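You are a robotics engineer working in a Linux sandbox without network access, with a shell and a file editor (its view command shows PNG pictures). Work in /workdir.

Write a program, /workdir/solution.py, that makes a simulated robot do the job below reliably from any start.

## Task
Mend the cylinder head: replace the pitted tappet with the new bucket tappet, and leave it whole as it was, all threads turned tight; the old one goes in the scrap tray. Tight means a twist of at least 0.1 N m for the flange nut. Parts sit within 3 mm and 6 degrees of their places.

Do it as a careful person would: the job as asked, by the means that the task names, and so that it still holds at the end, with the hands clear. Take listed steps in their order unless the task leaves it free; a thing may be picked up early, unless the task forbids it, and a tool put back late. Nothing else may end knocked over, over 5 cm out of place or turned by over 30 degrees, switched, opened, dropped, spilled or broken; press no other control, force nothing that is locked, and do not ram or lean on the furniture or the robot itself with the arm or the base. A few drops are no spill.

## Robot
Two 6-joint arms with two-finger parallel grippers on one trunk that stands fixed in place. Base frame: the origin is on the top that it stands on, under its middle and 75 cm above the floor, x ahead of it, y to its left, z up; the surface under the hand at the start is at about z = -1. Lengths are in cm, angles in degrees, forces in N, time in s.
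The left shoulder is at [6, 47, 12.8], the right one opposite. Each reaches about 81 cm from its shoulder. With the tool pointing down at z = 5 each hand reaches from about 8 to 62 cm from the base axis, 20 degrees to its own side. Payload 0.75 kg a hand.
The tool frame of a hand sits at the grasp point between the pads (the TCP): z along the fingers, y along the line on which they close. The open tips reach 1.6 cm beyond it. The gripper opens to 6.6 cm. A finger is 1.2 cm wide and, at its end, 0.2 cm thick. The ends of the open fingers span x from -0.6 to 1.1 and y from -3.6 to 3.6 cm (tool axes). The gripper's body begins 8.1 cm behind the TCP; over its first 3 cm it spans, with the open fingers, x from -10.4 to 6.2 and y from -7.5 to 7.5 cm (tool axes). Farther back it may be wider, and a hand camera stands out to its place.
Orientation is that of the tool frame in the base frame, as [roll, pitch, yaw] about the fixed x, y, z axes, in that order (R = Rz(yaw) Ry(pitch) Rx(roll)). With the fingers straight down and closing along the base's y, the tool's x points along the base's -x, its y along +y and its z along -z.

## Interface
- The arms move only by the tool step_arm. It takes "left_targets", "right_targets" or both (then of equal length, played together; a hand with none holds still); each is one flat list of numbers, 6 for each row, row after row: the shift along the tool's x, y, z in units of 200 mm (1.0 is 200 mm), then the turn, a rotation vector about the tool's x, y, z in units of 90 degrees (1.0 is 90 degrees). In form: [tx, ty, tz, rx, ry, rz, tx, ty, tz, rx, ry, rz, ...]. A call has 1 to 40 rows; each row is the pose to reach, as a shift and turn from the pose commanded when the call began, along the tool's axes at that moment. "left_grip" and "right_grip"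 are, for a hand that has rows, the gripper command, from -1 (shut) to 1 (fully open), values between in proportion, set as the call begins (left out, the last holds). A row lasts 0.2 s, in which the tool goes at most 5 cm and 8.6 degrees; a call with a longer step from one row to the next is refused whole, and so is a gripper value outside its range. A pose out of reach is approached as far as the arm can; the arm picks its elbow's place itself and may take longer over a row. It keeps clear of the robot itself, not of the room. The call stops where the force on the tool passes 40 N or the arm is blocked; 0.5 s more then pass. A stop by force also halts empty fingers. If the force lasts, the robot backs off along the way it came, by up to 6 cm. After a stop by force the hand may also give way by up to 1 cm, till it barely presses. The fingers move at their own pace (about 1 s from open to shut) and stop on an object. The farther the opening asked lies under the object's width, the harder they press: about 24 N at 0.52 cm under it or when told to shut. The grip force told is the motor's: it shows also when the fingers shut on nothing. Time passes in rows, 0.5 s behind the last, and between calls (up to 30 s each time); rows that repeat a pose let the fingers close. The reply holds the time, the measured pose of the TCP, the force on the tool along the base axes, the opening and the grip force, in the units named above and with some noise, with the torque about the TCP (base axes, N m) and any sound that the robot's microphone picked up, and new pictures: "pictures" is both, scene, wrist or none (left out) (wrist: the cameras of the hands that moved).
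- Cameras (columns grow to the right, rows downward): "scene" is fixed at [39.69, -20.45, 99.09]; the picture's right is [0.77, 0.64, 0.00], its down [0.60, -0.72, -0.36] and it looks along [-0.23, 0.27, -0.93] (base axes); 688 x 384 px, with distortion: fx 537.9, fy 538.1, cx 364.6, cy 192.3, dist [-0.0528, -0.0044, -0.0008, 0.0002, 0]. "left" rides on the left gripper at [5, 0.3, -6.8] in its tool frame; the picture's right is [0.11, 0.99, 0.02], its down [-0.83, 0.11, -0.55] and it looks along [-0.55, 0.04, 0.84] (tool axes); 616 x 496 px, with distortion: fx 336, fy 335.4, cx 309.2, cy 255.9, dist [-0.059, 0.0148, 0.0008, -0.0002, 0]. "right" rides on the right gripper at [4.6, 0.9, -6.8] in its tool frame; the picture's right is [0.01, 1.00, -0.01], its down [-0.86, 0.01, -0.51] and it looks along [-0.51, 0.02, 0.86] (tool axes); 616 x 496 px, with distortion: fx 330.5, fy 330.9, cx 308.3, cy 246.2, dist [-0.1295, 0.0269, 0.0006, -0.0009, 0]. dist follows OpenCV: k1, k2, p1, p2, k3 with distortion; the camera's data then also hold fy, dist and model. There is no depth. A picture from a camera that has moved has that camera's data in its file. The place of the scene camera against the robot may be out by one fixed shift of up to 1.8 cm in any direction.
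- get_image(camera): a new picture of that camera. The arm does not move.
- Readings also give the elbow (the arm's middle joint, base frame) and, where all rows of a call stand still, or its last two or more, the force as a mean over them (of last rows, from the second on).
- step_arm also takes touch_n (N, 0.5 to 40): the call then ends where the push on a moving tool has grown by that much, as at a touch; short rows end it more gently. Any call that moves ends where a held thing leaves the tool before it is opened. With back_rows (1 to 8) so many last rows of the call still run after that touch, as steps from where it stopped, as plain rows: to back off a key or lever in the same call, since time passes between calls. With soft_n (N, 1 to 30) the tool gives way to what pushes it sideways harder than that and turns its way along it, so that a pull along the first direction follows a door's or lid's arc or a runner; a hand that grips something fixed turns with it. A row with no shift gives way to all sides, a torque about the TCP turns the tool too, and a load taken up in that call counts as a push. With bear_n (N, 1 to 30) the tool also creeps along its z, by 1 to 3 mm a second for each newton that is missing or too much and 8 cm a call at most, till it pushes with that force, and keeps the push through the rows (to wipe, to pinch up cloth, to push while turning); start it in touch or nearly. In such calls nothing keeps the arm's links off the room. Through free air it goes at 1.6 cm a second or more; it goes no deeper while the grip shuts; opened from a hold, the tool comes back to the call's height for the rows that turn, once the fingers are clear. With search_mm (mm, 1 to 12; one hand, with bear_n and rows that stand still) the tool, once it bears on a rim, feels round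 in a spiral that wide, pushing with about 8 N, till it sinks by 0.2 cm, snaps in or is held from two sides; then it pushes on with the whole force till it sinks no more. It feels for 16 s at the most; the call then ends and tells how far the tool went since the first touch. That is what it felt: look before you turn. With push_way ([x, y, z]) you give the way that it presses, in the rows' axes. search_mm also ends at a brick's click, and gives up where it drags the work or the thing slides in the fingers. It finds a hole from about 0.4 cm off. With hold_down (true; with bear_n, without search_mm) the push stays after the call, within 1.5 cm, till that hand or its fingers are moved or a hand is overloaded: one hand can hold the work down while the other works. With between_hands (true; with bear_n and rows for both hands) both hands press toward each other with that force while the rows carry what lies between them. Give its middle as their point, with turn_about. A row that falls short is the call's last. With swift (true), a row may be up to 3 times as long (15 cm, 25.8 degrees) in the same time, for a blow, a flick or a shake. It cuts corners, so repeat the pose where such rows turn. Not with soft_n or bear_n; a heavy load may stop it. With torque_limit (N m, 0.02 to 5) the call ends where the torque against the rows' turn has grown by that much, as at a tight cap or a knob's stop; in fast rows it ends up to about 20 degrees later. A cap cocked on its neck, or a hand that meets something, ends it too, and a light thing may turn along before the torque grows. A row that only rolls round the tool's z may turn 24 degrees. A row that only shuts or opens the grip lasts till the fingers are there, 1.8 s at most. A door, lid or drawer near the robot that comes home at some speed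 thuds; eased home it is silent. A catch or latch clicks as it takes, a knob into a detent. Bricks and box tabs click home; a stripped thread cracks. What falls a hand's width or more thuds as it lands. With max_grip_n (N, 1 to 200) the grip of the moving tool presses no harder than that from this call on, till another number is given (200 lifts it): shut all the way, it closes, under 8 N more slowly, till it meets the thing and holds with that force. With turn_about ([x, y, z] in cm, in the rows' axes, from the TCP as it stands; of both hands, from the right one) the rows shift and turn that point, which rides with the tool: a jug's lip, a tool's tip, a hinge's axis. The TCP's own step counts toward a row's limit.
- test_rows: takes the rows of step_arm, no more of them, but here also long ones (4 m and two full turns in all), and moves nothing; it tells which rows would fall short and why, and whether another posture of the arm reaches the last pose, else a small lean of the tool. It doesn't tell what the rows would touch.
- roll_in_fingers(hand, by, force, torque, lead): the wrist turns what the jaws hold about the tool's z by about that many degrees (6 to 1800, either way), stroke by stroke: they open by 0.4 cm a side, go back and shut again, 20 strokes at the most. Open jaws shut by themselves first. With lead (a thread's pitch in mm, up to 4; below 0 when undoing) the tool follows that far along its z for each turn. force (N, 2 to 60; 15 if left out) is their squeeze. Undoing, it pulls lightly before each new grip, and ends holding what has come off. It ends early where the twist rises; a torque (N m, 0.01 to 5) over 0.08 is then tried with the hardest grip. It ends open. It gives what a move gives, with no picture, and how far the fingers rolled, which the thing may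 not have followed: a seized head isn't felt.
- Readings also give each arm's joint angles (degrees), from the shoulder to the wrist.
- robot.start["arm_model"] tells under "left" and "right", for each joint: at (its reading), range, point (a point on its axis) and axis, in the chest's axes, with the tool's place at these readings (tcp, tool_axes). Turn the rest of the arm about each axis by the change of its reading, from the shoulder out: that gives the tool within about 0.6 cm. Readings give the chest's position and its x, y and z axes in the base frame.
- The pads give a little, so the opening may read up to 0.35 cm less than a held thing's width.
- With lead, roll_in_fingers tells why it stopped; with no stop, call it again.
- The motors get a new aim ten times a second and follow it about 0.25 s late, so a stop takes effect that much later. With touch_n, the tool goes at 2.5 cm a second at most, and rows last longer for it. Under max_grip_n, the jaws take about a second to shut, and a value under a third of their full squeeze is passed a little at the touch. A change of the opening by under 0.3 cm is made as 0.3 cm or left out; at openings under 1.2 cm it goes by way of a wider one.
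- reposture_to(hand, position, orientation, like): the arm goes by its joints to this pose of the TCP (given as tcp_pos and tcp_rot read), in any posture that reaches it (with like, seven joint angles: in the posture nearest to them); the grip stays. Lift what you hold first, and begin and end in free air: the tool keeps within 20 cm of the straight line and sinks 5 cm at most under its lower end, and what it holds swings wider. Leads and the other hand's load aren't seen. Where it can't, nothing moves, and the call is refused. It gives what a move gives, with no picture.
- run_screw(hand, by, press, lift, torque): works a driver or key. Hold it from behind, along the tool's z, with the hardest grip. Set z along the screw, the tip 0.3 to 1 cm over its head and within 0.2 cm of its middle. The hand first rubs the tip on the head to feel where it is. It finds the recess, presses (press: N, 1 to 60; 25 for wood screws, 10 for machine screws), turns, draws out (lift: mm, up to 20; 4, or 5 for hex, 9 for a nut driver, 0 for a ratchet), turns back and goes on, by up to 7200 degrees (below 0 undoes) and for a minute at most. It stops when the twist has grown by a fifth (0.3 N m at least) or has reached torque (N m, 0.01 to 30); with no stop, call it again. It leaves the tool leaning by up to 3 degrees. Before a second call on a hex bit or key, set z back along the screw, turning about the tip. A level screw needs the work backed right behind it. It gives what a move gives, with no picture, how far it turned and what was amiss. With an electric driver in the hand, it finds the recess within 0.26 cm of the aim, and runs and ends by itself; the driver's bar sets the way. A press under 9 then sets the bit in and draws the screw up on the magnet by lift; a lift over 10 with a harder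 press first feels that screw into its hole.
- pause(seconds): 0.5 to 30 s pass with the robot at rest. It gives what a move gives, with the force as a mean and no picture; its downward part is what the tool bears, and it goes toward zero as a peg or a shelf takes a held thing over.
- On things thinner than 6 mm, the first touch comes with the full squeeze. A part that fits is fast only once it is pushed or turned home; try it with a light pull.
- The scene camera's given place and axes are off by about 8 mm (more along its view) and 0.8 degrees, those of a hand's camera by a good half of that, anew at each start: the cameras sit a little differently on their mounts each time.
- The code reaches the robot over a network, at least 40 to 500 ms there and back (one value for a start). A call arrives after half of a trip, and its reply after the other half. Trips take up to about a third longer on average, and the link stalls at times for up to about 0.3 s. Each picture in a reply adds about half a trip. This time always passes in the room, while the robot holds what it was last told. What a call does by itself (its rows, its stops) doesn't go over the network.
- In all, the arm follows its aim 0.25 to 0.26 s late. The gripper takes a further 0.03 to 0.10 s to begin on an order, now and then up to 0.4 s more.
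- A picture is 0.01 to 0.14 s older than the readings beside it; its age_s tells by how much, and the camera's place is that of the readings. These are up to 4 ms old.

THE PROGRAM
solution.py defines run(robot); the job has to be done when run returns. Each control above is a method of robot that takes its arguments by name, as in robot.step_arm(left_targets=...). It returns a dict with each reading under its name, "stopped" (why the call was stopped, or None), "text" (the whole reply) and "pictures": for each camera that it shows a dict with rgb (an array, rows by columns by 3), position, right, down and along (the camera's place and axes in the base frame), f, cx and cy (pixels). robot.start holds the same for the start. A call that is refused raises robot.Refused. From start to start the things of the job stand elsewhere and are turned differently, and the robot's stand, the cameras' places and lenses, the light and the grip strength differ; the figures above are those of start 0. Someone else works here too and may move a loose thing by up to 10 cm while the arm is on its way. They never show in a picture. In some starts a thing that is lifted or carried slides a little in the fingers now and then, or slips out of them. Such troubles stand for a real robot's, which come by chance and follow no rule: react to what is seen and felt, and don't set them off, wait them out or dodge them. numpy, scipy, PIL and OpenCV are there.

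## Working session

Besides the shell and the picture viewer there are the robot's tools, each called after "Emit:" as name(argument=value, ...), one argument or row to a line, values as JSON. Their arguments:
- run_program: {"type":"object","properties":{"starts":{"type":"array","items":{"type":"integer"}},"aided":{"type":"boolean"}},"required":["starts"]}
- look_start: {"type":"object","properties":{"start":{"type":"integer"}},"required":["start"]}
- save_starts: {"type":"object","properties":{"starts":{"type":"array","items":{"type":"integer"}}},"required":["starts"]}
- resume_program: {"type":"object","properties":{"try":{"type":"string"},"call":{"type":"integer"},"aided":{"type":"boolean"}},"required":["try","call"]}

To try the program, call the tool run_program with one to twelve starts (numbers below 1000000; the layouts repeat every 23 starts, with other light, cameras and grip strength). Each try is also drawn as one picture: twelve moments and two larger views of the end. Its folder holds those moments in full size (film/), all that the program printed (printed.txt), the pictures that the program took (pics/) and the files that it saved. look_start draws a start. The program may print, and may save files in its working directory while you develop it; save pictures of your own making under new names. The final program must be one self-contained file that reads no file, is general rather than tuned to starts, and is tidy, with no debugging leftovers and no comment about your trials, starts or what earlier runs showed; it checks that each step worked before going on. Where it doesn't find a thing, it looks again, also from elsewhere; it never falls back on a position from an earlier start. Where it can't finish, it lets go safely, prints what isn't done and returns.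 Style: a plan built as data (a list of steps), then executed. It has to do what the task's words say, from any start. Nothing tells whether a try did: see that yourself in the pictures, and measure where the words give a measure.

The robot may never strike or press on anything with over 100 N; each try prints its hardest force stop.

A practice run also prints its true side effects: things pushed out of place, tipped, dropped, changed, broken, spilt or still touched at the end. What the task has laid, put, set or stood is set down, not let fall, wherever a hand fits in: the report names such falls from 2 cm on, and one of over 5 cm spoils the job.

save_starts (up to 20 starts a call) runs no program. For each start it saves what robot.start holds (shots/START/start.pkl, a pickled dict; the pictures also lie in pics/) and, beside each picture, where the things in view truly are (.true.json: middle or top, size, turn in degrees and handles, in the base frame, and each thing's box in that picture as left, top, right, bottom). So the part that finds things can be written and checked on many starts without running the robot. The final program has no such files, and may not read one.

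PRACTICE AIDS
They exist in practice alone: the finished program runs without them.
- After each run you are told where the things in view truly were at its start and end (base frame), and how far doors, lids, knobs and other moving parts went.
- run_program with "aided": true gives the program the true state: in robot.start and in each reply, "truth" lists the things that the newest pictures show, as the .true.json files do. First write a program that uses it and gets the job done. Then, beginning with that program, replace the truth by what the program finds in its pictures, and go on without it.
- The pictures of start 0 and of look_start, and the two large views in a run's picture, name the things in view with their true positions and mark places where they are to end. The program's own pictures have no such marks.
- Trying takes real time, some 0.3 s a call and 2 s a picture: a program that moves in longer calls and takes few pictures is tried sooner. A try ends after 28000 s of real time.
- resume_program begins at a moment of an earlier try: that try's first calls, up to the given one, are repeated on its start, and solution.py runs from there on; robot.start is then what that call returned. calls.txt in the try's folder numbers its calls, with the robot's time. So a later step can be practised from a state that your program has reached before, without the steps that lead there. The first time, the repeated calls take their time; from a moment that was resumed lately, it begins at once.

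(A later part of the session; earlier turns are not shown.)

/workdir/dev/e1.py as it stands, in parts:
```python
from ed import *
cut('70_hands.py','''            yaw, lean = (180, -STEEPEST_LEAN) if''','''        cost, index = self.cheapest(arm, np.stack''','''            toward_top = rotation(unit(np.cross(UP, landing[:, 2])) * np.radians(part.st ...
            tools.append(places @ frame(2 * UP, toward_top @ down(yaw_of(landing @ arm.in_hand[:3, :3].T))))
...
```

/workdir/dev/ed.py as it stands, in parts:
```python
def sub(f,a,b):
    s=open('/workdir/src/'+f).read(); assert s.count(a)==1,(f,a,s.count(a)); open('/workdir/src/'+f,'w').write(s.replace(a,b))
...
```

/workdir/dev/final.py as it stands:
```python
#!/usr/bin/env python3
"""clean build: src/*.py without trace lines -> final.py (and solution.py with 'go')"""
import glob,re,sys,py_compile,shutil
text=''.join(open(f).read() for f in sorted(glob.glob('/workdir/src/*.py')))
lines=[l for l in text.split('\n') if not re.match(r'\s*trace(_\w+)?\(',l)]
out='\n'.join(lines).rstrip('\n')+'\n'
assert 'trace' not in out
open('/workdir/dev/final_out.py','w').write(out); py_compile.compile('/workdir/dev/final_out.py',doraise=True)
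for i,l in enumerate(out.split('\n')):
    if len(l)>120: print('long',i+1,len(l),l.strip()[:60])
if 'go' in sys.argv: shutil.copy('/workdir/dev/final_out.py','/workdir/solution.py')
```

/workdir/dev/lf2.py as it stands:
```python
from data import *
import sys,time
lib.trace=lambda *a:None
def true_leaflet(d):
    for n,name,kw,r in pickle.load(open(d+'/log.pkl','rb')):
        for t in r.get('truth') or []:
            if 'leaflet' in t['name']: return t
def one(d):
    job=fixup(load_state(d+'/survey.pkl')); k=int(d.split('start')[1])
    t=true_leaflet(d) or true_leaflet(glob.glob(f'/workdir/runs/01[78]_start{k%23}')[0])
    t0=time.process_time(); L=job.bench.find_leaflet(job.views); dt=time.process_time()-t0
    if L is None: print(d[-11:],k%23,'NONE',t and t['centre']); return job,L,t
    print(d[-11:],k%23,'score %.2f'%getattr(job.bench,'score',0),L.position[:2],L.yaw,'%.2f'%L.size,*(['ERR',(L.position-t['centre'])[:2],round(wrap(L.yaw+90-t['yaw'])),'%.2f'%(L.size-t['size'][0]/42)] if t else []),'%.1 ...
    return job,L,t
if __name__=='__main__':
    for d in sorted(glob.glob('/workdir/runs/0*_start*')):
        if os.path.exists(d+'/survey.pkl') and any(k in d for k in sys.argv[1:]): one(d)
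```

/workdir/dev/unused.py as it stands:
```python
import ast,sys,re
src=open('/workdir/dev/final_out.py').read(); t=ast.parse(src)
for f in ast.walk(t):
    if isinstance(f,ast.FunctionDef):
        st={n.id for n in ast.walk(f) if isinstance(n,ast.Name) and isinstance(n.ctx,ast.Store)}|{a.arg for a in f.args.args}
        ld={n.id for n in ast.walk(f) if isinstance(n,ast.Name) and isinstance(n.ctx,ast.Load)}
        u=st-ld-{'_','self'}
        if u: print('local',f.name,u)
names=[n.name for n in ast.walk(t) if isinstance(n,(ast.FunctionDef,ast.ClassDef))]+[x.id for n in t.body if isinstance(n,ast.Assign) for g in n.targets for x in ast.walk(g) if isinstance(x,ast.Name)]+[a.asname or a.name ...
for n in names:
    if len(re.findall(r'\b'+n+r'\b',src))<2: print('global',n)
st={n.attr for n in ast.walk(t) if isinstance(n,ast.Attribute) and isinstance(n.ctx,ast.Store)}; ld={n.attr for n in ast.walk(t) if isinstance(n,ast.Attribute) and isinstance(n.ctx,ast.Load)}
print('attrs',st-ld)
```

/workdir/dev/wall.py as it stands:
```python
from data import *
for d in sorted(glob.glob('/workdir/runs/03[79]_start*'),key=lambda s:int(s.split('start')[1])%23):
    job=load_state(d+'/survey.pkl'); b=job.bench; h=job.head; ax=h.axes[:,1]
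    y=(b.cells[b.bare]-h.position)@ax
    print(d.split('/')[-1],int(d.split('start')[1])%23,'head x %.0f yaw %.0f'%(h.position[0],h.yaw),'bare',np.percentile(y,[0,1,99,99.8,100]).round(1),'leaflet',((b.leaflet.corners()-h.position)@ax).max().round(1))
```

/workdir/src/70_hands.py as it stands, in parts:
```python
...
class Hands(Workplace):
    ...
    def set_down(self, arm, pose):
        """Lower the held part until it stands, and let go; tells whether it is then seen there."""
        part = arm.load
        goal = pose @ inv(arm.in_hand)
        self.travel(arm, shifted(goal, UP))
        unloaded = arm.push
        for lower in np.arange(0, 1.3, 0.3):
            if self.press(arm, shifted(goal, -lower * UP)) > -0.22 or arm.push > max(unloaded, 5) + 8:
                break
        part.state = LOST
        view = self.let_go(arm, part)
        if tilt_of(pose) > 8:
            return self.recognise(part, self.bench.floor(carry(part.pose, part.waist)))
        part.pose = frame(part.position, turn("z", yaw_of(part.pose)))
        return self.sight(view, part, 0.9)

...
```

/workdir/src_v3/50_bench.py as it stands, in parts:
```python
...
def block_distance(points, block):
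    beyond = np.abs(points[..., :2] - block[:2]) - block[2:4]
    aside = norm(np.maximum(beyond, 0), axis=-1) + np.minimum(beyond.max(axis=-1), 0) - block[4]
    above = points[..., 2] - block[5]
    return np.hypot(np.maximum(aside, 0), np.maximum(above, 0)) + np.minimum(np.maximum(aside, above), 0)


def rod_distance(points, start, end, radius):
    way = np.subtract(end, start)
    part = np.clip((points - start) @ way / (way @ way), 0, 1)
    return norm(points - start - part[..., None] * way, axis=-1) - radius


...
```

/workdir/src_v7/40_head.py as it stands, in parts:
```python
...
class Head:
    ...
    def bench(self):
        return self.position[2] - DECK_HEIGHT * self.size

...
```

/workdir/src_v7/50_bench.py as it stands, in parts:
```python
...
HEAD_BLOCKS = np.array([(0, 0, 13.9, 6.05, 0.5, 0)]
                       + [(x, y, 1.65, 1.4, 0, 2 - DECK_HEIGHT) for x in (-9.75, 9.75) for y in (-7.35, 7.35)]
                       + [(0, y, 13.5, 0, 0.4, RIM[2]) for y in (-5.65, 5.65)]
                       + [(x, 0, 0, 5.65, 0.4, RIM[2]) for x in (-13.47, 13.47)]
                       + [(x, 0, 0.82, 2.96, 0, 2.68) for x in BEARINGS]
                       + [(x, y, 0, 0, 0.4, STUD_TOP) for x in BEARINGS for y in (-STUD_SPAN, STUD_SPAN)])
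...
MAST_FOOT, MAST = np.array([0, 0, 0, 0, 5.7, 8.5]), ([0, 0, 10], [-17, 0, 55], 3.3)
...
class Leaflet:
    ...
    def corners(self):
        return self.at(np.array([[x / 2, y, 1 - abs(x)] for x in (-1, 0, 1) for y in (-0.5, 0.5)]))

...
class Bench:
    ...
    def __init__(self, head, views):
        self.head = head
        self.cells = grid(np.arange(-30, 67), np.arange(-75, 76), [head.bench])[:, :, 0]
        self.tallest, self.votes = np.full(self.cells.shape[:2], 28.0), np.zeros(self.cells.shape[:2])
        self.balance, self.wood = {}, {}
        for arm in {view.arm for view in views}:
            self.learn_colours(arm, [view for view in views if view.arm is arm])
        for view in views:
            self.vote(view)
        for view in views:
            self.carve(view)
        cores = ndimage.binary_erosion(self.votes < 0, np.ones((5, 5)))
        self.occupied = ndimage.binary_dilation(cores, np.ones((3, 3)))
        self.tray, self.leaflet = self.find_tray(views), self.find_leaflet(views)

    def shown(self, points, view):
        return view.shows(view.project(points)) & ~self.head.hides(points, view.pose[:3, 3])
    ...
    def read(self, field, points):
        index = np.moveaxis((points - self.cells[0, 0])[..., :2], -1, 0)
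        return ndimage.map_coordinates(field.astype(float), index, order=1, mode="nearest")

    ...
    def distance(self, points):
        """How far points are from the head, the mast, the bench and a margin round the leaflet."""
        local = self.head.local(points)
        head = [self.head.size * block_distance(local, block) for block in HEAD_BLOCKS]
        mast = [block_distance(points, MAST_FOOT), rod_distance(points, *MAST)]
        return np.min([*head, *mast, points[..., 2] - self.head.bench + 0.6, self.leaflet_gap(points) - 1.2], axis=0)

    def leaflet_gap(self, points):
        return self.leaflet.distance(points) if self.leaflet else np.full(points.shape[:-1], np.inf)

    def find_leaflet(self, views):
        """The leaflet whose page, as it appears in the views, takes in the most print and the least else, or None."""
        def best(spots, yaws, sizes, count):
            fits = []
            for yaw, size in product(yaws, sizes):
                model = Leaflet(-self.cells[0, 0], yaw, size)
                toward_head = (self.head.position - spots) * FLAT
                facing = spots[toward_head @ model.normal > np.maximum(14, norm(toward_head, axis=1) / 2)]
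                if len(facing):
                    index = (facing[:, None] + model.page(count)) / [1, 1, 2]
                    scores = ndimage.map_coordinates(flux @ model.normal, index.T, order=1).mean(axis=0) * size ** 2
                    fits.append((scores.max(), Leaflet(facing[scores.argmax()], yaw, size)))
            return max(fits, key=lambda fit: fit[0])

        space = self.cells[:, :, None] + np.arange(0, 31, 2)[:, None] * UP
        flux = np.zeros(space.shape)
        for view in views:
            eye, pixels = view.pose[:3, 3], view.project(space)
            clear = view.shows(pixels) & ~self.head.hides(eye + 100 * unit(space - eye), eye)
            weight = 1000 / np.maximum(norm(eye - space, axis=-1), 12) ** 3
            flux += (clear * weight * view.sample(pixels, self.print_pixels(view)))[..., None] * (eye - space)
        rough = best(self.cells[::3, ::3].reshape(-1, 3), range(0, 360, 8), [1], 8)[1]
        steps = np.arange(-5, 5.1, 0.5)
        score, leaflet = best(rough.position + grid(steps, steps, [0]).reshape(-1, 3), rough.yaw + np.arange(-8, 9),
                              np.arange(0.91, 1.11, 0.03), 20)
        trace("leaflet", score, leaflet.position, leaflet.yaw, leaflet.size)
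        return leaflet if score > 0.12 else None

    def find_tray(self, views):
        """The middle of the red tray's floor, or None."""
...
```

```bash
cd /workdir/dev; python3 wall.py; cat lf5.py; cat ed.py; grep -n "SHORT\|stopped\|force on" ../runs/039_start118/*.txt | head -20
```

```text
037_start115 0 head x 13 yaw 92 bare [-22.7 -22.1  39.5  42.4  43.5] leaflet 44.3
037_start93 1 head x 15 yaw -97 bare [-22.5 -21.6  46.3  47.4  47.7] leaflet 38.0
039_start116 1 head x 15 yaw -96 bare [-22.4 -21.4  46.2  47.2  47.6] leaflet 38.6
039_start117 2 head x 17 yaw -83 bare [-22.3 -21.2  46.   46.9  47.1] leaflet 45.3
037_start95 3 head x 14 yaw -98 bare [-22.5 -21.5  46.1  47.   47.4] leaflet 34.3
039_start118 3 head x 14 yaw -98 bare [-22.5 -21.6  45.9  46.9  47.2] leaflet 35.0
037_start96 4 head x 18 yaw -86 bare [-22.4 -21.5  46.   46.9  47.2] leaflet 41.3
037_start97 5 head x 15 yaw -87 bare [-22.4 -21.4  46.6  47.1  47.5] leaflet 36.7
037_start100 8 head x 16 yaw 86 bare [-22.7 -22.1  44.3  46.7  47.4] leaflet 45.2
037_start102 10 head x 15 yaw -86 bare [-22.5 -21.3  46.5  47.3  47.7] leaflet 42.7
039_start126 11 head x 15 yaw 86 bare [-22.1 -21.7  45.6  47.3  48. ] leaflet 47.0
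039_start128 13 head x 14 yaw 104 bare [-22.5 -21.9  36.   38.5  39.9] leaflet 43.7
037_start83 14 head x 14 yaw -90 bare [-22.2 -22.2  46.8  46.8  46.8] leaflet 30.9
037_start106 14 head x 14 yaw -90 bare [-22.3 -22.   46.7  47.1  47.2] leaflet 30.6
039_start129 14 head x 14 yaw -90 bare [-22.2 -22.1  46.8  47.   47. ] leaflet 29.7
037_start107 15 head x 17 yaw 86 bare [-22.7 -22.1  41.5  44.8  46.8] leaflet 46.4
039_start130 15 head x 17 yaw 86 bare [-22.5 -22.   40.7  43.   43.6] leaflet 46.0
039_start131 16 head x 17 yaw -92 bare [-22.5 -21.6  46.   46.8  47. ] leaflet 33.8
037_start85 16 head x 17 yaw -93 bare [-22.5 -21.5  46.1  46.9  47.2] leaflet 33.8
039_start132 17 head x 13 yaw 86 bare [-22.6 -22.2  42.3  45.2  45.8] leaflet 45.7
039_start133 18 head x 15 yaw 88 bare [-22.5 -21.9  41.2  43.3  43.8] leaflet 45.7
039_start134 19 head x 17 yaw -81 bare [-22.4 -21.4  45.9  46.8  47. ] leaflet 43.0
039_start135 20 head x 16 yaw -82 bare [-22.7 -21.6  46.6  47.5  47.8] leaflet 46.6
037_start114 22 head x 13 yaw -97 bare [-22.4 -21.4  46.4  47.3  47.7] leaflet 38.7
from lf2 import *
def prep(d):
    job=fixup(load_state(d+'/survey.pkl')); c='/tmp/leaf_'+d.split('/')[-1]
    if os.path.exists(c): job.bench.leaflet=Leaflet(*pickle.load(open(c,'rb')))
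    else: L=job.bench.leaflet=job.bench.find_leaflet(job.views); pickle.dump((L.position,L.yaw,L.size),open(c,'wb'))
    t=true_leaflet(d) or true_leaflet(glob.glob(f"/workdir/runs/01[78]_start{int(d.split('start')[1])%23}")[0])
    job.true=Leaflet(np.array([*t['centre'][:2],job.head.bench]),t['yaw']-90,t['size'][0]/42) if t else job.bench.leaflet
    job.stops=[]; job.reserved=[]; job.bench.__dict__.setdefault('occupied',job.bench.votes<-99)
    for n,p in list(job.parts.items()): job.parts[n]=Part(n,p.kind,p.size,p.home)
    return job
def put(arm,pose):
    for p in straight(arm.pose,pose): arm.joints=arm.joints_for(p)
def gap(job,arm,way):
    P=hand_points(3)
    if arm.load: P=np.r_[P,carry(arm.in_hand,arm.load.shape.points)]
    return job.true.distance(carry_each(np.array(way),P)).min()
if __name__=='__main__':
  for name in sys.argv[1:]:
    job=prep('/workdir/runs/'+name); out=[]; t0=time.process_time(); job.reserve_room('camshaft'); out.append('res (%.0f,%.0f) %.0fs'%(*job.reserved[0].position[:2],time.process_time()-t0))
    for n in NUTS+CAPS+['camshaft']:
        part=job.parts[n]; pref=job.nearest_arm(part.position); ch={a:job.fitting_costs(a,part) for a in job.arms}
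        arm=min(job.arms,key=lambda a:ch[a][2].min()+.3*(a is not pref)); hold=ch[arm][0][ch[arm][2].argmin()]
        put(arm,shifted(part.pose@hold,(part.kind.entry+1.2)*UP)); arm.load,arm.in_hand,part.state=part,inv(hold),HELD
        pose=job.free_place(arm,arm); cost,way=job.way_to(arm,shifted(pose@hold,6*UP),3)
        s=f'{arm.side[0]}({pose[0,3]:.0f},{pose[1,3]:.0f}) c{cost:.2f} z{max(p[2,3] for p in way):.0f} g{gap(job,arm,way+[pose@hold]):.0f}'
        if part.kind is NUT and cost<.25: s=s.split()[0]
        out.append(s+(f' turn {wrap(yaw_of(pose)-yaw_of(part.home)):.0f}' if part.kind is SHAFT else ''))
        part.pose,part.state,arm.load=pose,LOOSE,None
    print(name,int(name.split('start')[1])%23,' | '.join(out),'%.0fs'%(time.process_time()-t0),flush=True)
def sub(f,a,b):
    s=open('/workdir/src/'+f).read(); assert s.count(a)==1,(f,a,s.count(a)); open('/workdir/src/'+f,'w').write(s.replace(a,b))
def cut(f,a,b,new):
    s=open('/workdir/src/'+f).read(); i=s.index(a); j=s.index(b,i) if b else len(s); open('/workdir/src/'+f,'w').write(s[:i]+new+s[j:])
../runs/039_start118/raw.txt:148:148 step_arm right {} 422.1 [1.45, -25.85, 0.98] [179.2, 3.9, -85.7] [2.0, 1.0, 3.5] [0.0, -0.03, -0.07] 1.22 33.5 stopped in row 9 (right hand): the force on the tool passed its limit at 51 N (the readings are from after the stop); the commanded pose is now the measured one ['stops so far: 1, the hardest at 51 N', 'stopped in row 9 (right hand): the force on the tool passed its limit at 51 N (the readings are from after the stop); the commanded pose is now the measured one']
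../runs/039_start118/raw.txt:344:344 step_arm right {'right_grip': 0.33} 945.0 [48.94, -37.99, 25.36] [178.8, 0.8, -95.7] [15.1, 3.4, 8.8] [-0.11, 0.35, -0.02] 4.39 0.1 stopped in row 15 (right hand): the force on the tool passed its limit at 40 N (the readings are from after the stop); the commanded pose is now the measured one ['stops so far: 2, the hardest at 51 N', 'stopped in row 15 (right hand): the force on the tool passed its limit at 40 N (the readings are from after the stop); the commanded pose is now the measured one']
../runs/039_start118/raw.txt:400:400 step_arm right {'bear_n': 6, 'search_mm': 3} 1147.6 [13.27, -12.78, 10.81] [179.9, 12.3, -95.8] [-0.3, -0.1, -1.5] [0.13, -0.18, 0.03] 2.86 32.5 stopped in row 2 (right hand): it sank and bears again, or is held from two sides; the commanded pose is now the measured one ['the right tool went since the first touch: [0.01, -0.02, -1.25]', 'stops so far: 2, the hardest at 51 N', 'stopped in row 2 (right hand): it sank and bears again, or is held from two sides; the commanded pose is now the measured one']
../runs/039_start118/raw.txt:536:536 step_arm right {'torque_limit': 0.13, 'right_grip': -1.0} 1495.4 [12.76, -1.36, 15.42] [178.2, -0.6, 179.9] [-1.0, 3.9, 1.4] [0.14, -0.13, -0.15] 1.22 32.9 stopped in row 11 (right hand): the torque grew by the amount asked; the commanded pose is now the measured one ['stops so far: 2, the hardest at 51 N', 'stopped in row 11 (right hand): the torque grew by the amount asked; the commanded pose is now the measured one']
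../runs/039_start118/raw.txt:607:607 step_arm right {'torque_limit': 0.13, 'right_grip': -1.0} 1664.0 [17.1, -1.79, 15.21] [177.9, 2.2, -131.2] [1.3, 10.7, 4.0] [-0.4, 0.12, -0.25] 1.22 32.6 stopped in row 4 (right hand): the torque grew by the amount asked; the commanded pose is now the measured one ['stops so far: 2, the hardest at 51 N', 'stopped in row 4 (right hand): the torque grew by the amount asked; the commanded pose is now the measured one']
../runs/039_start118/raw.txt:624:624 step_arm right {} 1709.6 [11.32, -10.04, 16.28] [178.0, 3.6, -125.9] [-0.1, 0.2, -0.1] [-0.03, -0.07, 0.01] 1.22 33.4 stopped in row 8 (right hand): the force on the tool passed its limit at 40 N (the readings are from after the stop); the commanded pose is now the measured one ['stops so far: 3, the hardest at 51 N', 'stopped in row 8 (right hand): the force on the tool passed its limit at 40 N (the readings are from after the stop); the commanded pose is now the measured one']
../runs/039_start118/raw.txt:685:685 step_arm right {'torque_limit': 0.13, 'right_grip': -1.0} 1866.7 [11.62, -10.09, 15.25] [177.7, -0.5, 179.5] [-0.3, 1.2, -0.9] [-0.33, -0.13, -0.2] 1.22 32.7 stopped in row 11 (right hand): the torque grew by the amount asked; the commanded pose is now the measured one ['stops so far: 3, the hardest at 51 N', 'stopped in row 11 (right hand): the torque grew by the amount asked; the commanded pose is now the measured one']
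../runs/039_start118/raw.txt:755:755 step_arm right {'torque_limit': 0.13, 'right_grip': -1.0} 2056.1 [15.94, -10.51, 15.28] [178.0, 2.3, -134.0] [0.6, 2.6, -0.4] [-0.2, 0.03, -0.2] 1.22 32.9 stopped in row 4 (right hand): the torque grew by the amount asked; the commanded pose is now the measured one ['stops so far: 3, the hardest at 51 N', 'stopped in row 4 (right hand): the torque grew by the amount asked; the commanded pose is now the measured one']
../runs/039_start118/raw.txt:768:768 step_arm right {'torque_limit': 0.13, 'right_grip': -1.0} 2078.3 [12.66, -1.19, 15.24] [177.8, 2.1, -131.2] [-0.3, 5.6, 2.5] [-0.39, -0.12, -0.26] 1.22 32.8 stopped in row 4 (right hand): the torque grew by the amount asked; the commanded pose is now the measured one ['stops so far: 3, the hardest at 51 N', 'stopped in row 4 (right hand): the torque grew by the amount asked; the commanded pose is now the measured one']
../runs/039_start118/raw.txt:778:778 step_arm right {'torque_limit': 0.13, 'right_grip': -1.0} 2095.9 [17.03, -1.85, 15.19] [178.0, 1.5, -134.0] [1.6, 10.0, 3.8] [-0.43, 0.13, -0.19] 1.22 32.8 stopped in row 4 (right hand): the torque grew by the amount asked; the commanded pose is now the measured one ['stops so far: 3, the hardest at 51 N', 'stopped in row 4 (right hand): the torque grew by the amount asked; the commanded pose is now the measured one']
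../runs/039_start118/raw.txt:789:789 step_arm right {'torque_limit': 0.13, 'right_grip': -1.0} 2115.5 [11.47, -9.93, 15.26] [177.8, 1.6, -132.0] [-0.5, 2.5, 1.3] [-0.1, -0.17, -0.15] 1.22 32.9 stopped in row 4 (right hand): the torque grew by the amount asked; the commanded pose is now the measured one ['stops so far: 3, the hardest at 51 N', 'stopped in row 4 (right hand): the torque grew by the amount asked; the commanded pose is now the measured one']
../runs/039_start118/raw.txt:800:800 step_arm right {'torque_limit': 0.13, 'right_grip': -1.0} 2134.8 [15.98, -10.5, 15.24] [177.6, 2.3, -136.9] [0.3, 2.4, 0.0] [-0.18, -0.06, -0.27] 1.22 32.9 stopped in row 4 (right hand): the torque grew by the amount asked; the commanded pose is now the measured one ['stops so far: 3, the hardest at 51 N', 'stopped in row 4 (right hand): the torque grew by the amount asked; the commanded pose is now the measured one']
../runs/039_start118/trace.txt:106:[148]   press [-0.04  0.18 -0.13] [2.  1.  3.5] stopped in row 9 (right hand): the force on the tool passed its limit at 51 N (the readings are from after the stop); the commanded pose is now the measured one
../runs/039_start118/trace.txt:237:[344]   SHORT [-33.73  31.82  -8.35] stopped in row 15 (right hand): the force on the tool passed its limit at 40 N (the readings are from after the stop); the commanded pose is now the measured one
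../runs/039_start118/trace.txt:296:[400]   searched [-0.   -0.04 -0.  ] stopped in row 2 (right hand): it sank and bears again, or is held from two sides; the commanded pose is now the measured one
../runs/039_start118/trace.txt:447:[624]   press [ 0.01  0.04 -0.12] [-0.1  0.2 -0.1] stopped in row 8 (right hand): the force on the tool passed its limit at 40 N (the readings are from after the stop); the commanded pose is now the measured one
```

```bash
cd /workdir; cat src/30_arm.py
```

```text
# ---------------------------------------------------------------------------------------------------- arms

OPEN = 6.6
TIP = 1.6
PAD = np.array([0.3, 0.0, TIP - 0.45])
# Outline of a fingertip as its camera sees it, in tool axes with y counted from the gripping face.
FINGER = np.array([[1.16, 0.88, 0], [0.845, 0.166, TIP], [0.845, 0, TIP], [-0.152, 0, TIP], [-0.717, 0.15, 0]])


def pad_at(point, yaw, lean):
    """The pose of the tool that has a point between the ends of its pads."""
    return frame(point, down(yaw, lean)) @ frame(-PAD)


def raised(pose, distance):
    """A pose of the tool moved upward along the faces of its pads."""
    return shifted(pose, distance * unit(UP - pose[2, 1] * pose[:3, 1]))


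def finger_edges(opening):
    parts = polyline(FINGER[:2], 0.16), polyline(FINGER[2:], 0.16)
    points = np.vstack([part[0] for part in parts]) + [0, opening / 2, 0]
    tangents = np.vstack([part[1] for part in parts])
    return np.r_[points, points * [1, -1, 1]], np.r_[tangents, tangents * [-1, 1, -1]]


def finger_mask(view, eye):
    """The pixels that the fingers cover."""
    back = np.linspace(0, 3.4, 18)[:, None]
    outline = np.r_[FINGER[1] + back[::-1] * (FINGER[0] - FINGER[1]), FINGER[2:3],
                    FINGER[3] + back * (FINGER[4] - FINGER[3])] + [0, view.opening / 2, 0]
    mask = np.zeros(view.grey.shape, np.uint8)
    for side in (-1, 1):
        pixels = view.project(outline * [1, side, 1], eye)
        pixels = pixels[pixels[:, 0] > -999]
        beyond = [pixels[-1] + [0, 900], pixels[0] + [900 * side, 900], pixels[0] + [900 * side, 0]]
        cv2.fillPoly(mask, [np.r_[pixels, beyond].astype(np.int32)], 255)
    return cv2.dilate(mask, np.ones((5, 5)))


class Chain:
    """The kinematics of one arm."""
    USED = [0, 1, 3, 4, 5, 6]

    def __init__(self, model, chest):
        self.zero = np.radians(np.array(model["at"])[self.USED])
        self.points = np.array(model["point"])[self.USED] + chest
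        self.axes = unit(np.array(model["axis"])[self.USED])
        self.tool = frame(model["tcp"] + chest, Rotation.from_matrix(np.array(model["tool_axes"]).T).as_matrix())

    def links(self, joints):
        poses = [np.eye(4)]
        for axis, point, angle in zip(self.axes, self.points, joints - self.zero):
            axes = rotation(axis * angle)
            poses.append(poses[-1] @ frame(point - axes @ point, axes))
        return poses[1:]

    def pose(self, joints):
        return self.links(joints)[-1] @ self.tool

    def solve(self, goal, joints, still=()):
        """Joints for a pose; with some joints kept still, the position goes before the orientation."""
        joints = joints.copy()
        weight = np.repeat([1.0, 2.0 if still else 20.0], 3)
        free = [j for j in range(6) if j not in still]
        for _ in range(40):
            links = self.links(joints)
            pose = links[-1] @ self.tool
            axes = np.array([link[:3, :3] @ axis for link, axis in zip(links, self.axes)])
            levers = pose[:3, 3] - np.array([carry(link, point) for link, point in zip(links, self.points)])
            slopes = (np.c_[np.cross(axes, levers), axes] * weight)[free]
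            error = np.r_[goal[:3, 3] - pose[:3, 3], rotation_vector(goal[:3, :3] @ pose[:3, :3].T)] * weight
            step = np.linalg.solve(slopes @ slopes.T + 0.01 * np.eye(len(free)), slopes @ error)
            joints[free] += step * min(1.0, 0.3 / (np.abs(step).max() + 1e-12))
            if np.abs(step).max() < 1e-5:
                break
        return joints

    def strain(self, poses):
        """How near poses bring the arm to its limits: 0 at ease, 1 at a limit."""
        shoulder, elbow, wrist = self.points[[1, 2, 4]]
        fingers, closing = poses[:, :3, 2], poses[:, :3, 1]
        reach = poses[:, :3, 3] - norm(self.tool[:3, 3] - wrist) * fingers - shoulder
        stretch = norm(reach, axis=1) / (norm(elbow - shoulder) + norm(wrist - elbow))
        slope = np.arcsin(unit(reach)[:, 2:]) - np.arccos(np.minimum(stretch, 1))[:, None]
        forearm = np.cos(slope) * unit(reach * FLAT) + np.sin(slope) * UP
        hinge = unit(np.cross(forearm, fingers))
        bend, roll = between(forearm, fingers), between(hinge, closing)
        twist = between(hinge, unit(np.cross(UP, reach)))
        body = carry_each(poses, grid([-4.3, 4.3], [-7.5, 0, 7.5], [-7]).reshape(-1, 3))
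        gap = rod_distance(body, shoulder * FLAT, shoulder - 2 * UP, 9.0).min(axis=1)
        return np.max([0 * bend, (stretch - 0.88) / 0.105, (bend - 105) / 19, (35 - bend) / 25, (roll - 140) / 30,
                       (twist - 50) / 70, (22 - norm(reach * FLAT, axis=1)) / 10, 1 - gap / 2.5], axis=0) ** 4


class Arm:
    """One arm, moved by its true pose: the readings corrected by joint offsets and by the newest look."""
    SHOULDER = 1
    LEAST_MOVE = np.radians([0.03, 0.05, 0.05, 0.08, 0.06, 0.3])

    def __init__(self, robot, side):
        self.robot, self.side = robot, side
        self.chain = Chain(robot.start["arm_model"][side], np.array(robot.start["chest position"]))
        self.base = self.chain.points[self.SHOULDER]
        self.sign = np.sign(self.base[1])
        self.play = np.radians([0.14, 1.05, 0.42, 0.15, 0.2, 0.17])
        self.wound = np.zeros(6)
        self.bias, self.fix = np.zeros(6), np.eye(4)
        self.eye = self.told_eye = self.view = None
        self.load = self.in_hand = self.held_width = None
        self.take(robot.start)

    @property
    def pose(self):
        return self.fix @ self.chain.pose(self.joints + self.bias)

    @property
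    def position(self):
        return self.pose[:3, 3]

    @property
    def yaw(self):
        return yaw_of(self.pose)

    @property
    def push(self):
        return self.reading("contact_force")[2]

    @property
    def keeps_aim(self):
        return "commanded pose is now the measured" not in self.reply["text"]

    @property
    def falls_short(self):
        return "out of reach" in self.reply["text"]

    def reading(self, name):
        return np.array(self.reply[f"{self.side}_{name}"])

    def take(self, reply):
        self.reply = reply
        read = frame(self.reading("tcp_pos"), Rotation.from_euler("xyz", self.reading("tcp_rot"), True).as_matrix())
        self.joints = self.chain.solve(read, np.radians(self.reading("joint angles")[Chain.USED]))
        self.opening = float(self.reading("opening"))
        self.view = View(reply["pictures"][self.side]) if self.side in (reply.get("pictures") or {}) else None
        if self.view:
            if self.eye is None:
                self.eye = self.told_eye = inv(read) @ self.view.pose
            self.view.arm, self.view.joints, self.view.opening = self, self.joints, self.opening
            self.place_view(self.view, self.fix)
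        if self.load:
            self.load.pose = self.pose @ self.in_hand
            self.load.last_known = self.load.position
            if self.opening < self.held_width - 0.7:
                part, self.load = self.load, None
                part.state, part.dropped, part.ever_dropped = LOST, True, True
                raise Trouble(f"the {part.name} slipped out of the fingers")
        return reply

    def place_view(self, view, fix=np.eye(4)):
        view.tool = fix @ self.chain.pose(view.joints + self.bias)
        view.pose, view.covered = view.tool @ self.eye, finger_mask(view, self.eye)

    def joints_for(self, goal, near=None, still=()):
        near = self.joints if near is None else near
        return self.chain.solve(inv(self.fix) @ goal, near + self.bias, still) - self.bias

    def send(self, steps, grip=None, look=False, **options):
        rows = [np.r_[step[:3, 3] / 20, np.degrees(rotation_vector(step[:3, :3])) / 90] for step in steps]
        options[f"{self.side}_targets"] = [round(float(value), 6) for value in np.ravel(rows)]
        if grip is not None:
            options[f"{self.side}_grip"] = float(np.clip(2 * grip / OPEN - 1, -1, 1))
        if look:
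            options["pictures"] = "wrist"
        try:
            return self.take(self.robot.step_arm(**options))
        except self.robot.Refused as refusal:
            raise Trouble(f"a move of the {self.side} arm was refused ({refusal})") from refusal

    def stay(self, rows=1, **options):
        before = self.joints
        reply = self.send([np.eye(4)] * rows, **options)
        self.wound = (self.wound + before - self.joints) * (self.keeps_aim and "bear_n" not in options)
        return reply

    def follow(self, poses, still=(), pressing=False, **options):
        """Go through poses, a row for each, leading each joint by the play that its friction leaves."""
        while len(poses) > 38:
            reply, poses = self.follow(poses[:30], grip=options.get("grip")), poses[30:]
            if reply["stopped"]:
                return reply
        first, count = self.joints, len(poses)
        joints, wound, aims = first, self.wound, []
        for pose in poses:
            change = self.joints_for(pose, joints, still) - joints
            moving = np.abs(change) * count > self.LEAST_MOVE
            wound = np.where(moving, np.sign(change) * self.play, np.clip(wound, -self.play / 2, self.play / 2))
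            if count > 1 and not aims:
                aims.append(self.chain.pose(joints + wound))
            joints = joints + change
            aims.append(self.chain.pose(joints + wound))
        reply = self.send(inv(self.chain.pose(first + self.wound)) @ np.array(aims + aims[-1:]), **options)
        left = joints + wound - self.joints
        moved = moving & ((np.abs(self.joints - first) > np.radians(0.1)) | (count > 3))
        if not self.keeps_aim:
            self.wound = np.zeros(6)
        elif pressing and not reply["stopped"]:
            self.wound = left
        else:
            if count <= 2 and not reply["stopped"]:
                reversed_now = moved & (np.sign(wound) * self.wound < -0.2 * self.play)
                learnt = np.clip(left * np.sign(wound), 0.3 * self.play, 1.7 * self.play + 0.002)
                self.play = np.where(reversed_now, 0.85 * self.play + 0.15 * learnt, self.play)
            self.wound = np.where(moved, np.sign(wound) * self.play, np.clip(left, -self.play, self.play))
        return reply

    def move(self, goal, pace=3.0, **options):
        """Go straight to a pose; the shoulder, which has the most play, takes no part in a slight move."""
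        slight = (abs(self.joints_for(goal) - self.joints)[self.SHOULDER] < np.radians(0.45)
                  and norm(goal[:3, 3] - self.position) < 5)
        return self.follow(straight(self.pose, goal, pace), (self.SHOULDER,) if slight else (), **options)

    def arc(self, start, goal, height, pull):
        """Poses on a way round the shoulder that keeps over a height and never overwinds the wrist."""
        ends = []
        for pose in (start, goal):
            reach = (pose[:3, 3] - self.base) * FLAT
            heading = wrap(bearing(reach) + 45 * self.sign) - 45 * self.sign
            axes = turn("z", -heading) @ pose[:3, :3]
            tilt = np.degrees(rotation_vector(axes @ down(yaw_of(axes)).T))
            ends.append(np.r_[heading, yaw_of(axes), norm(reach), max(pose[2, 3], height), tilt])
        change = ends[1] - ends[0]
        length = norm([np.radians(change[0]) * max(end[2] for end in ends), abs(change[2]) + 3 * pull, change[3]])
        poses = []
        for part in np.linspace(0, 1, int(max(length / 3, (abs(change[:2].sum()) + norm(change[4:])) / 6)) + 2):
            heading, yaw, radius, level, *tilt = ends[0] + part * change
            ahead = frame([radius - pull * np.sin(np.pi * part), 0, level], rotation(np.radians(tilt)) @ down(yaw))
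            poses.append(frame(self.base * FLAT, turn("z", heading)) @ ahead)
        return poses

    def spin(self, degrees, rise=0.0, pace=23.9, **options):
        """Set the grip, then roll about the tool's axis, anticlockwise as seen from above."""
        parts = np.linspace(0, 1, int(np.ceil(abs(degrees) / pace)) + 1)
        steps = [frame([0, 0, -rise * part], turn("z", -degrees * part)) for part in parts]
        aim = self.chain.pose(self.joints + self.wound) @ steps[-1]
        reply = self.send(steps, **options)
        self.wound = np.clip(self.chain.solve(aim, self.joints) - self.joints, -self.play, self.play) * self.keeps_aim
        return reply

    def settle(self, goal, within=0.06, height=0.2, tries=6):
        """Repeat a short move until the tool rests close enough to the goal, or on something above it."""
        for _ in range(tries):
            miss = goal[:3, 3] - self.position
            if miss[2] < 0 and self.push > 24:
                self.move(shifted(self.pose, 0.1 * UP))
                break
            if norm(miss[:2]) < within and abs(miss[2]) < height and askew(goal, self.pose) < 0.6 + 10 * within:
                break
            self.move(goal)
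```

```bash
cd /workdir/dev; sed -n 225,245p ../runs/039_start118/trace.txt | cut -c1-200
python3 - <<'E'
from ed import *
sub('50_bench.py','''        self.tray, self.leaflet = self.find_tray(views), self.find_leaflet(views)
''','''        self.tray, self.leaflet = self.find_tray(views), self.find_leaflet(views)
        self.wall = self.find_wall()
''')
sub('50_bench.py','''        """How far points are from the head, the mast, the bench and a margin round the leaflet."""
        local = self.head.local(points)
        head = [self.head.size * block_distance(local, block) for block in HEAD_BLOCKS]
        mast = [block_distance(points, MAST_FOOT), rod_distance(points, *MAST)]
        return np.min([*head, *mast, points[..., 2] - self.head.bench + 0.6, self.leaflet_gap(points) - 1.2], axis=0)
''','''        """How far points are from the head, the mast, the bench and a margin before the leaflet and the wall."""
        local = self.head.local(points)
        head = [self.head.size * block_distance(local, block) for block in HEAD_BLOCKS]
        mast = [block_distance(points, MAST_FOOT), rod_distance(points, *MAST)]
        behind = np.minimum(self.leaflet_gap(points), self.head.size * np.sign(self.wall) * (self.wall - local[..., 1]))
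        return np.min([*head, *mast, points[..., 2] - self.head.bench + 0.6, behind - 1.2], axis=0)
''')
sub('50_bench.py','''    def find_leaflet(self, views):
''','''    def find_wall(self):
        """Where the wall stands across the head: behind the bench's farther edge, and behind the leaflet."""
        points = np.vstack([self.cells[self.bare], *(self.leaflet.corners() if self.leaflet else [])])
        return max(self.head.local(points)[:, 1], key=abs)

    def find_leaflet(self, views):
''')
sub('70_hands.py','for lower in np.arange(0, 1.3, 0.3):','for lower in np.arange(-0.2, 1.3, 0.25):')
sub2=open('lf5.py').read().replace("job.stops=[];","job.bench.wall=job.bench.find_wall(); print('wall',job.bench.wall*job.head.size); job.stops=[];")
open('lf5.py','w').write(sub2)
E
cd ..; sh dev/build.sh; cd dev; python3 lf5.py 039_start118 039_start128 039_start135 039_start129 2>&1 | tail -12; grep -n "def local" -A4 ../src/40_head.py
```

```text
[335]   look right [3 4 5] [ 0.04 -0.    0.01  0.02 -0.07 -0.03]
[335]   hold second bearing cap home [-0.01 -0.06 -0.  ] tilt 0.5 ERR [-0.02 -0.   -0.02] -1 ttilt 0 score 0.63 slid [-0.01 -0.    0.  ] [ 0.12 -0.27  0.33]
[336]   look right [4 5] [ 0.04  0.01  0.01 -0.    0.01 -0.01]
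[336]   hold second bearing cap home [ 0.02 -0.05  3.93] tilt 0.7 ERR [ 0.01 -0.01  0.05] -1 ttilt 0 score 0.78 slid [0.01 0.   0.01] [ 0.08 -0.01  0.03]
[336]  free_place second bearing cap [ 48.  -39.    0.9] -98.22 tilt 0.0 room 3.38 cost 0.39
[336]   route right [ 48.04 -38.7    7.26] 82.13 cost 0.17 top 24.26 40
[338]   hold second bearing cap at [ 48.28 -38.99   6.1 ] tilt 0.3 ERR [-0.04  0.14  0.04] 0 ttilt 0 score 0.73 slid [-0. -0. -0.] [-0.15  0.25 -0.07]
[340]   press [ 0.1  -0.04 -0.11] [-0.7  0.1 10.4] None
[343]   sight second bearing cap at [ 48.09 -39.06  -0.05] tilt 0.0 ERR [-0.07  0.13 -0.01] 0 ttilt 0 score 0.81 moved [-0.01 -0.02  0.05]
[343] STEP take the camshaft off and lay it aside
[343]  take_out camshaft right yaw 81.95 lean 0.0
[343]   route right [14.46 -6.87 16.93] 81.95 cost 0.22 top 27.89 44
[344]   SHORT [-33.73  31.82  -8.35] stopped in row 15 (right hand): the force on the tool passed its limit at 40 N (the readings are from after the stop); the commanded pose is now the measured one
[345]   route right [14.46 -6.87 16.93] 81.95 cost 0.57 top 27.25 28
[346]   look right [3] [ 0.    0.02  0.01 -0.01  0.   -0.  ]
[353]   hold camshaft home [0.08 0.03 0.07] tilt 0.3 ERR [ 0.01 -0.06  0.04] 1 ttilt 0 score 0.69 slid [ 0.08 -0.01 -0.07] [-0.11  0.29 -0.16]
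[354]   hold camshaft home [ 0.48 -0.02  1.31] tilt 2.2 ERR [-0.01 -0.06 -0.05] 0 ttilt 2 score 0.69 slid [-0.    0.01  0.01] [-0.01  0.16  0.02]
[354]  free_place camshaft [ 28.   -49.     0.76] -83.17 tilt 0.0 room 4.33 cost 0.35
[354]   route right [ 27.99 -48.96   7.2 ] 96.69 cost 0.12 top 20.2 39
[356]   hold camshaft at [ 27.67 -47.3    7.13] tilt 1.7 ERR [-0.18  0.13  0.01] 0 ttilt 1 score 0.67 slid [ 0.01 -0.   -0.  ] [ 1.5   0.14 -0.02]
[358]   press [ 0.16  0.04 -0.13] [ 1.3  1.6 15. ] None
wall 47.19578804232423
039_start118 3 res (28,-49) 1s | r(0,-25) | r(-2,-19) | r(4,-27) | r(34,-39) | r(42,-41) c0.18 z24 g3 | r(38,-47) c0.14 z24 g5 | r(28,-49) c0.12 z20 g5 turn 15 14s
wall 43.71448406847895
039_start128 13 res (26,-23) 1s | r(8,-25) | r(14,-27) | l(20,19) | l(-2,15) | r(30,-45) c0.07 z18 g22 | l(-6,19) c0.09 z18 g7 | r(26,-23) c0.07 z18 g19 turn -30 7s
wall 47.83499845111178
039_start135 20 res (40,-43) 3s | r(8,-27) | r(4,-21) | r(30,-35) | r(26,-49) | r(32,-23) c0.07 z18 g4 | r(34,-51) c0.08 z20 g5 | r(40,-43) c0.09 z28 g3 turn -105 14s
wall 47.04579193381501
039_start129 14 res (38,-45) 5s | r(0,-19) | r(26,-45) | r(40,-39) | r(30,-49) | r(48,-41) c0.12 z28 g3 | r(30,-55) c0.13 z23 g4 | r(38,-45) c0.14 z21 g4 turn 60 25s
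25:    def local(self, points):
26-        return (np.asarray(points) - self.position) @ self.axes / self.size
27-
28-    @property
29-    def bench(self):
```

```bash
cd /workdir/dev; python3 final.py; python3 final.py go; python3 unused.py; cd ..; cp -r src src_v8; cp solution.py final_v8.py; wc -l solution.py; grep -n "trace\|open(\|pickle" solution.py | head; diff final_v7.py solution.py; head -40 solution.py
```

```text
global run
global __str__
attrs set()
2332 solution.py
1082a1083
>         self.wall = self.find_wall()
1203c1204
<         """How far points are from the head, the mast, the bench and a margin round the leaflet."""
---
>         """How far points are from the head, the mast, the bench and a margin before the leaflet and the wall."""
1207c1208,1209
<         return np.min([*head, *mast, points[..., 2] - self.head.bench + 0.6, self.leaflet_gap(points) - 1.2], axis=0)
---
>         behind = np.minimum(self.leaflet_gap(points), self.head.size * np.sign(self.wall) * (self.wall - local[..., 1]))
>         return np.min([*head, *mast, points[..., 2] - self.head.bench + 0.6, behind - 1.2], axis=0)
1211a1214,1218
>     def find_wall(self):
>         """Where the wall stands across the head: behind the bench's farther edge, and behind the leaflet."""
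>         points = np.vstack([self.cells[self.bare], *(self.leaflet.corners() if self.leaflet else [])])
>         return max(self.head.local(points)[:, 1], key=abs)
> 
1819c1826
<         for lower in np.arange(0, 1.3, 0.3):
---
>         for lower in np.arange(-0.2, 1.3, 0.25):
"""Replace the pitted tappet of a cylinder head.

The holes in the head's deck and the fingertips, both seen by the hand cameras, tell where the hands truly are.
Lengths are in cm, angles in degrees unless they are joint vectors (radians), poses are 4 x 4 matrices.
"""
from contextlib import suppress
from copy import copy
from dataclasses import dataclass
from functools import partial
from itertools import combinations, permutations, product

import cv2
import numpy as np
from numpy.linalg import inv, norm
from scipy import ndimage, special
from scipy.spatial.transform import Rotation


class Trouble(Exception):
    """A step did not have the effect it should have."""


MISHAPS = (Trouble, ArithmeticError, LookupError, ValueError, cv2.error)
FITTED, UNSEATED, HELD, LOOSE, LOST = "fitted", "unseated", "held", "loose", "lost"


# ---------------------------------------------------------------------------------------------------- geometry

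UP = np.array([0.0, 0.0, 1.0])
FLAT = np.array([1.0, 1.0, 0.0])


def rotation(vector):
    return cv2.Rodrigues(np.asarray(vector, float))[0]


def rotation_vector(matrix):
    return Rotation.from_matrix(matrix).as_rotvec()
```

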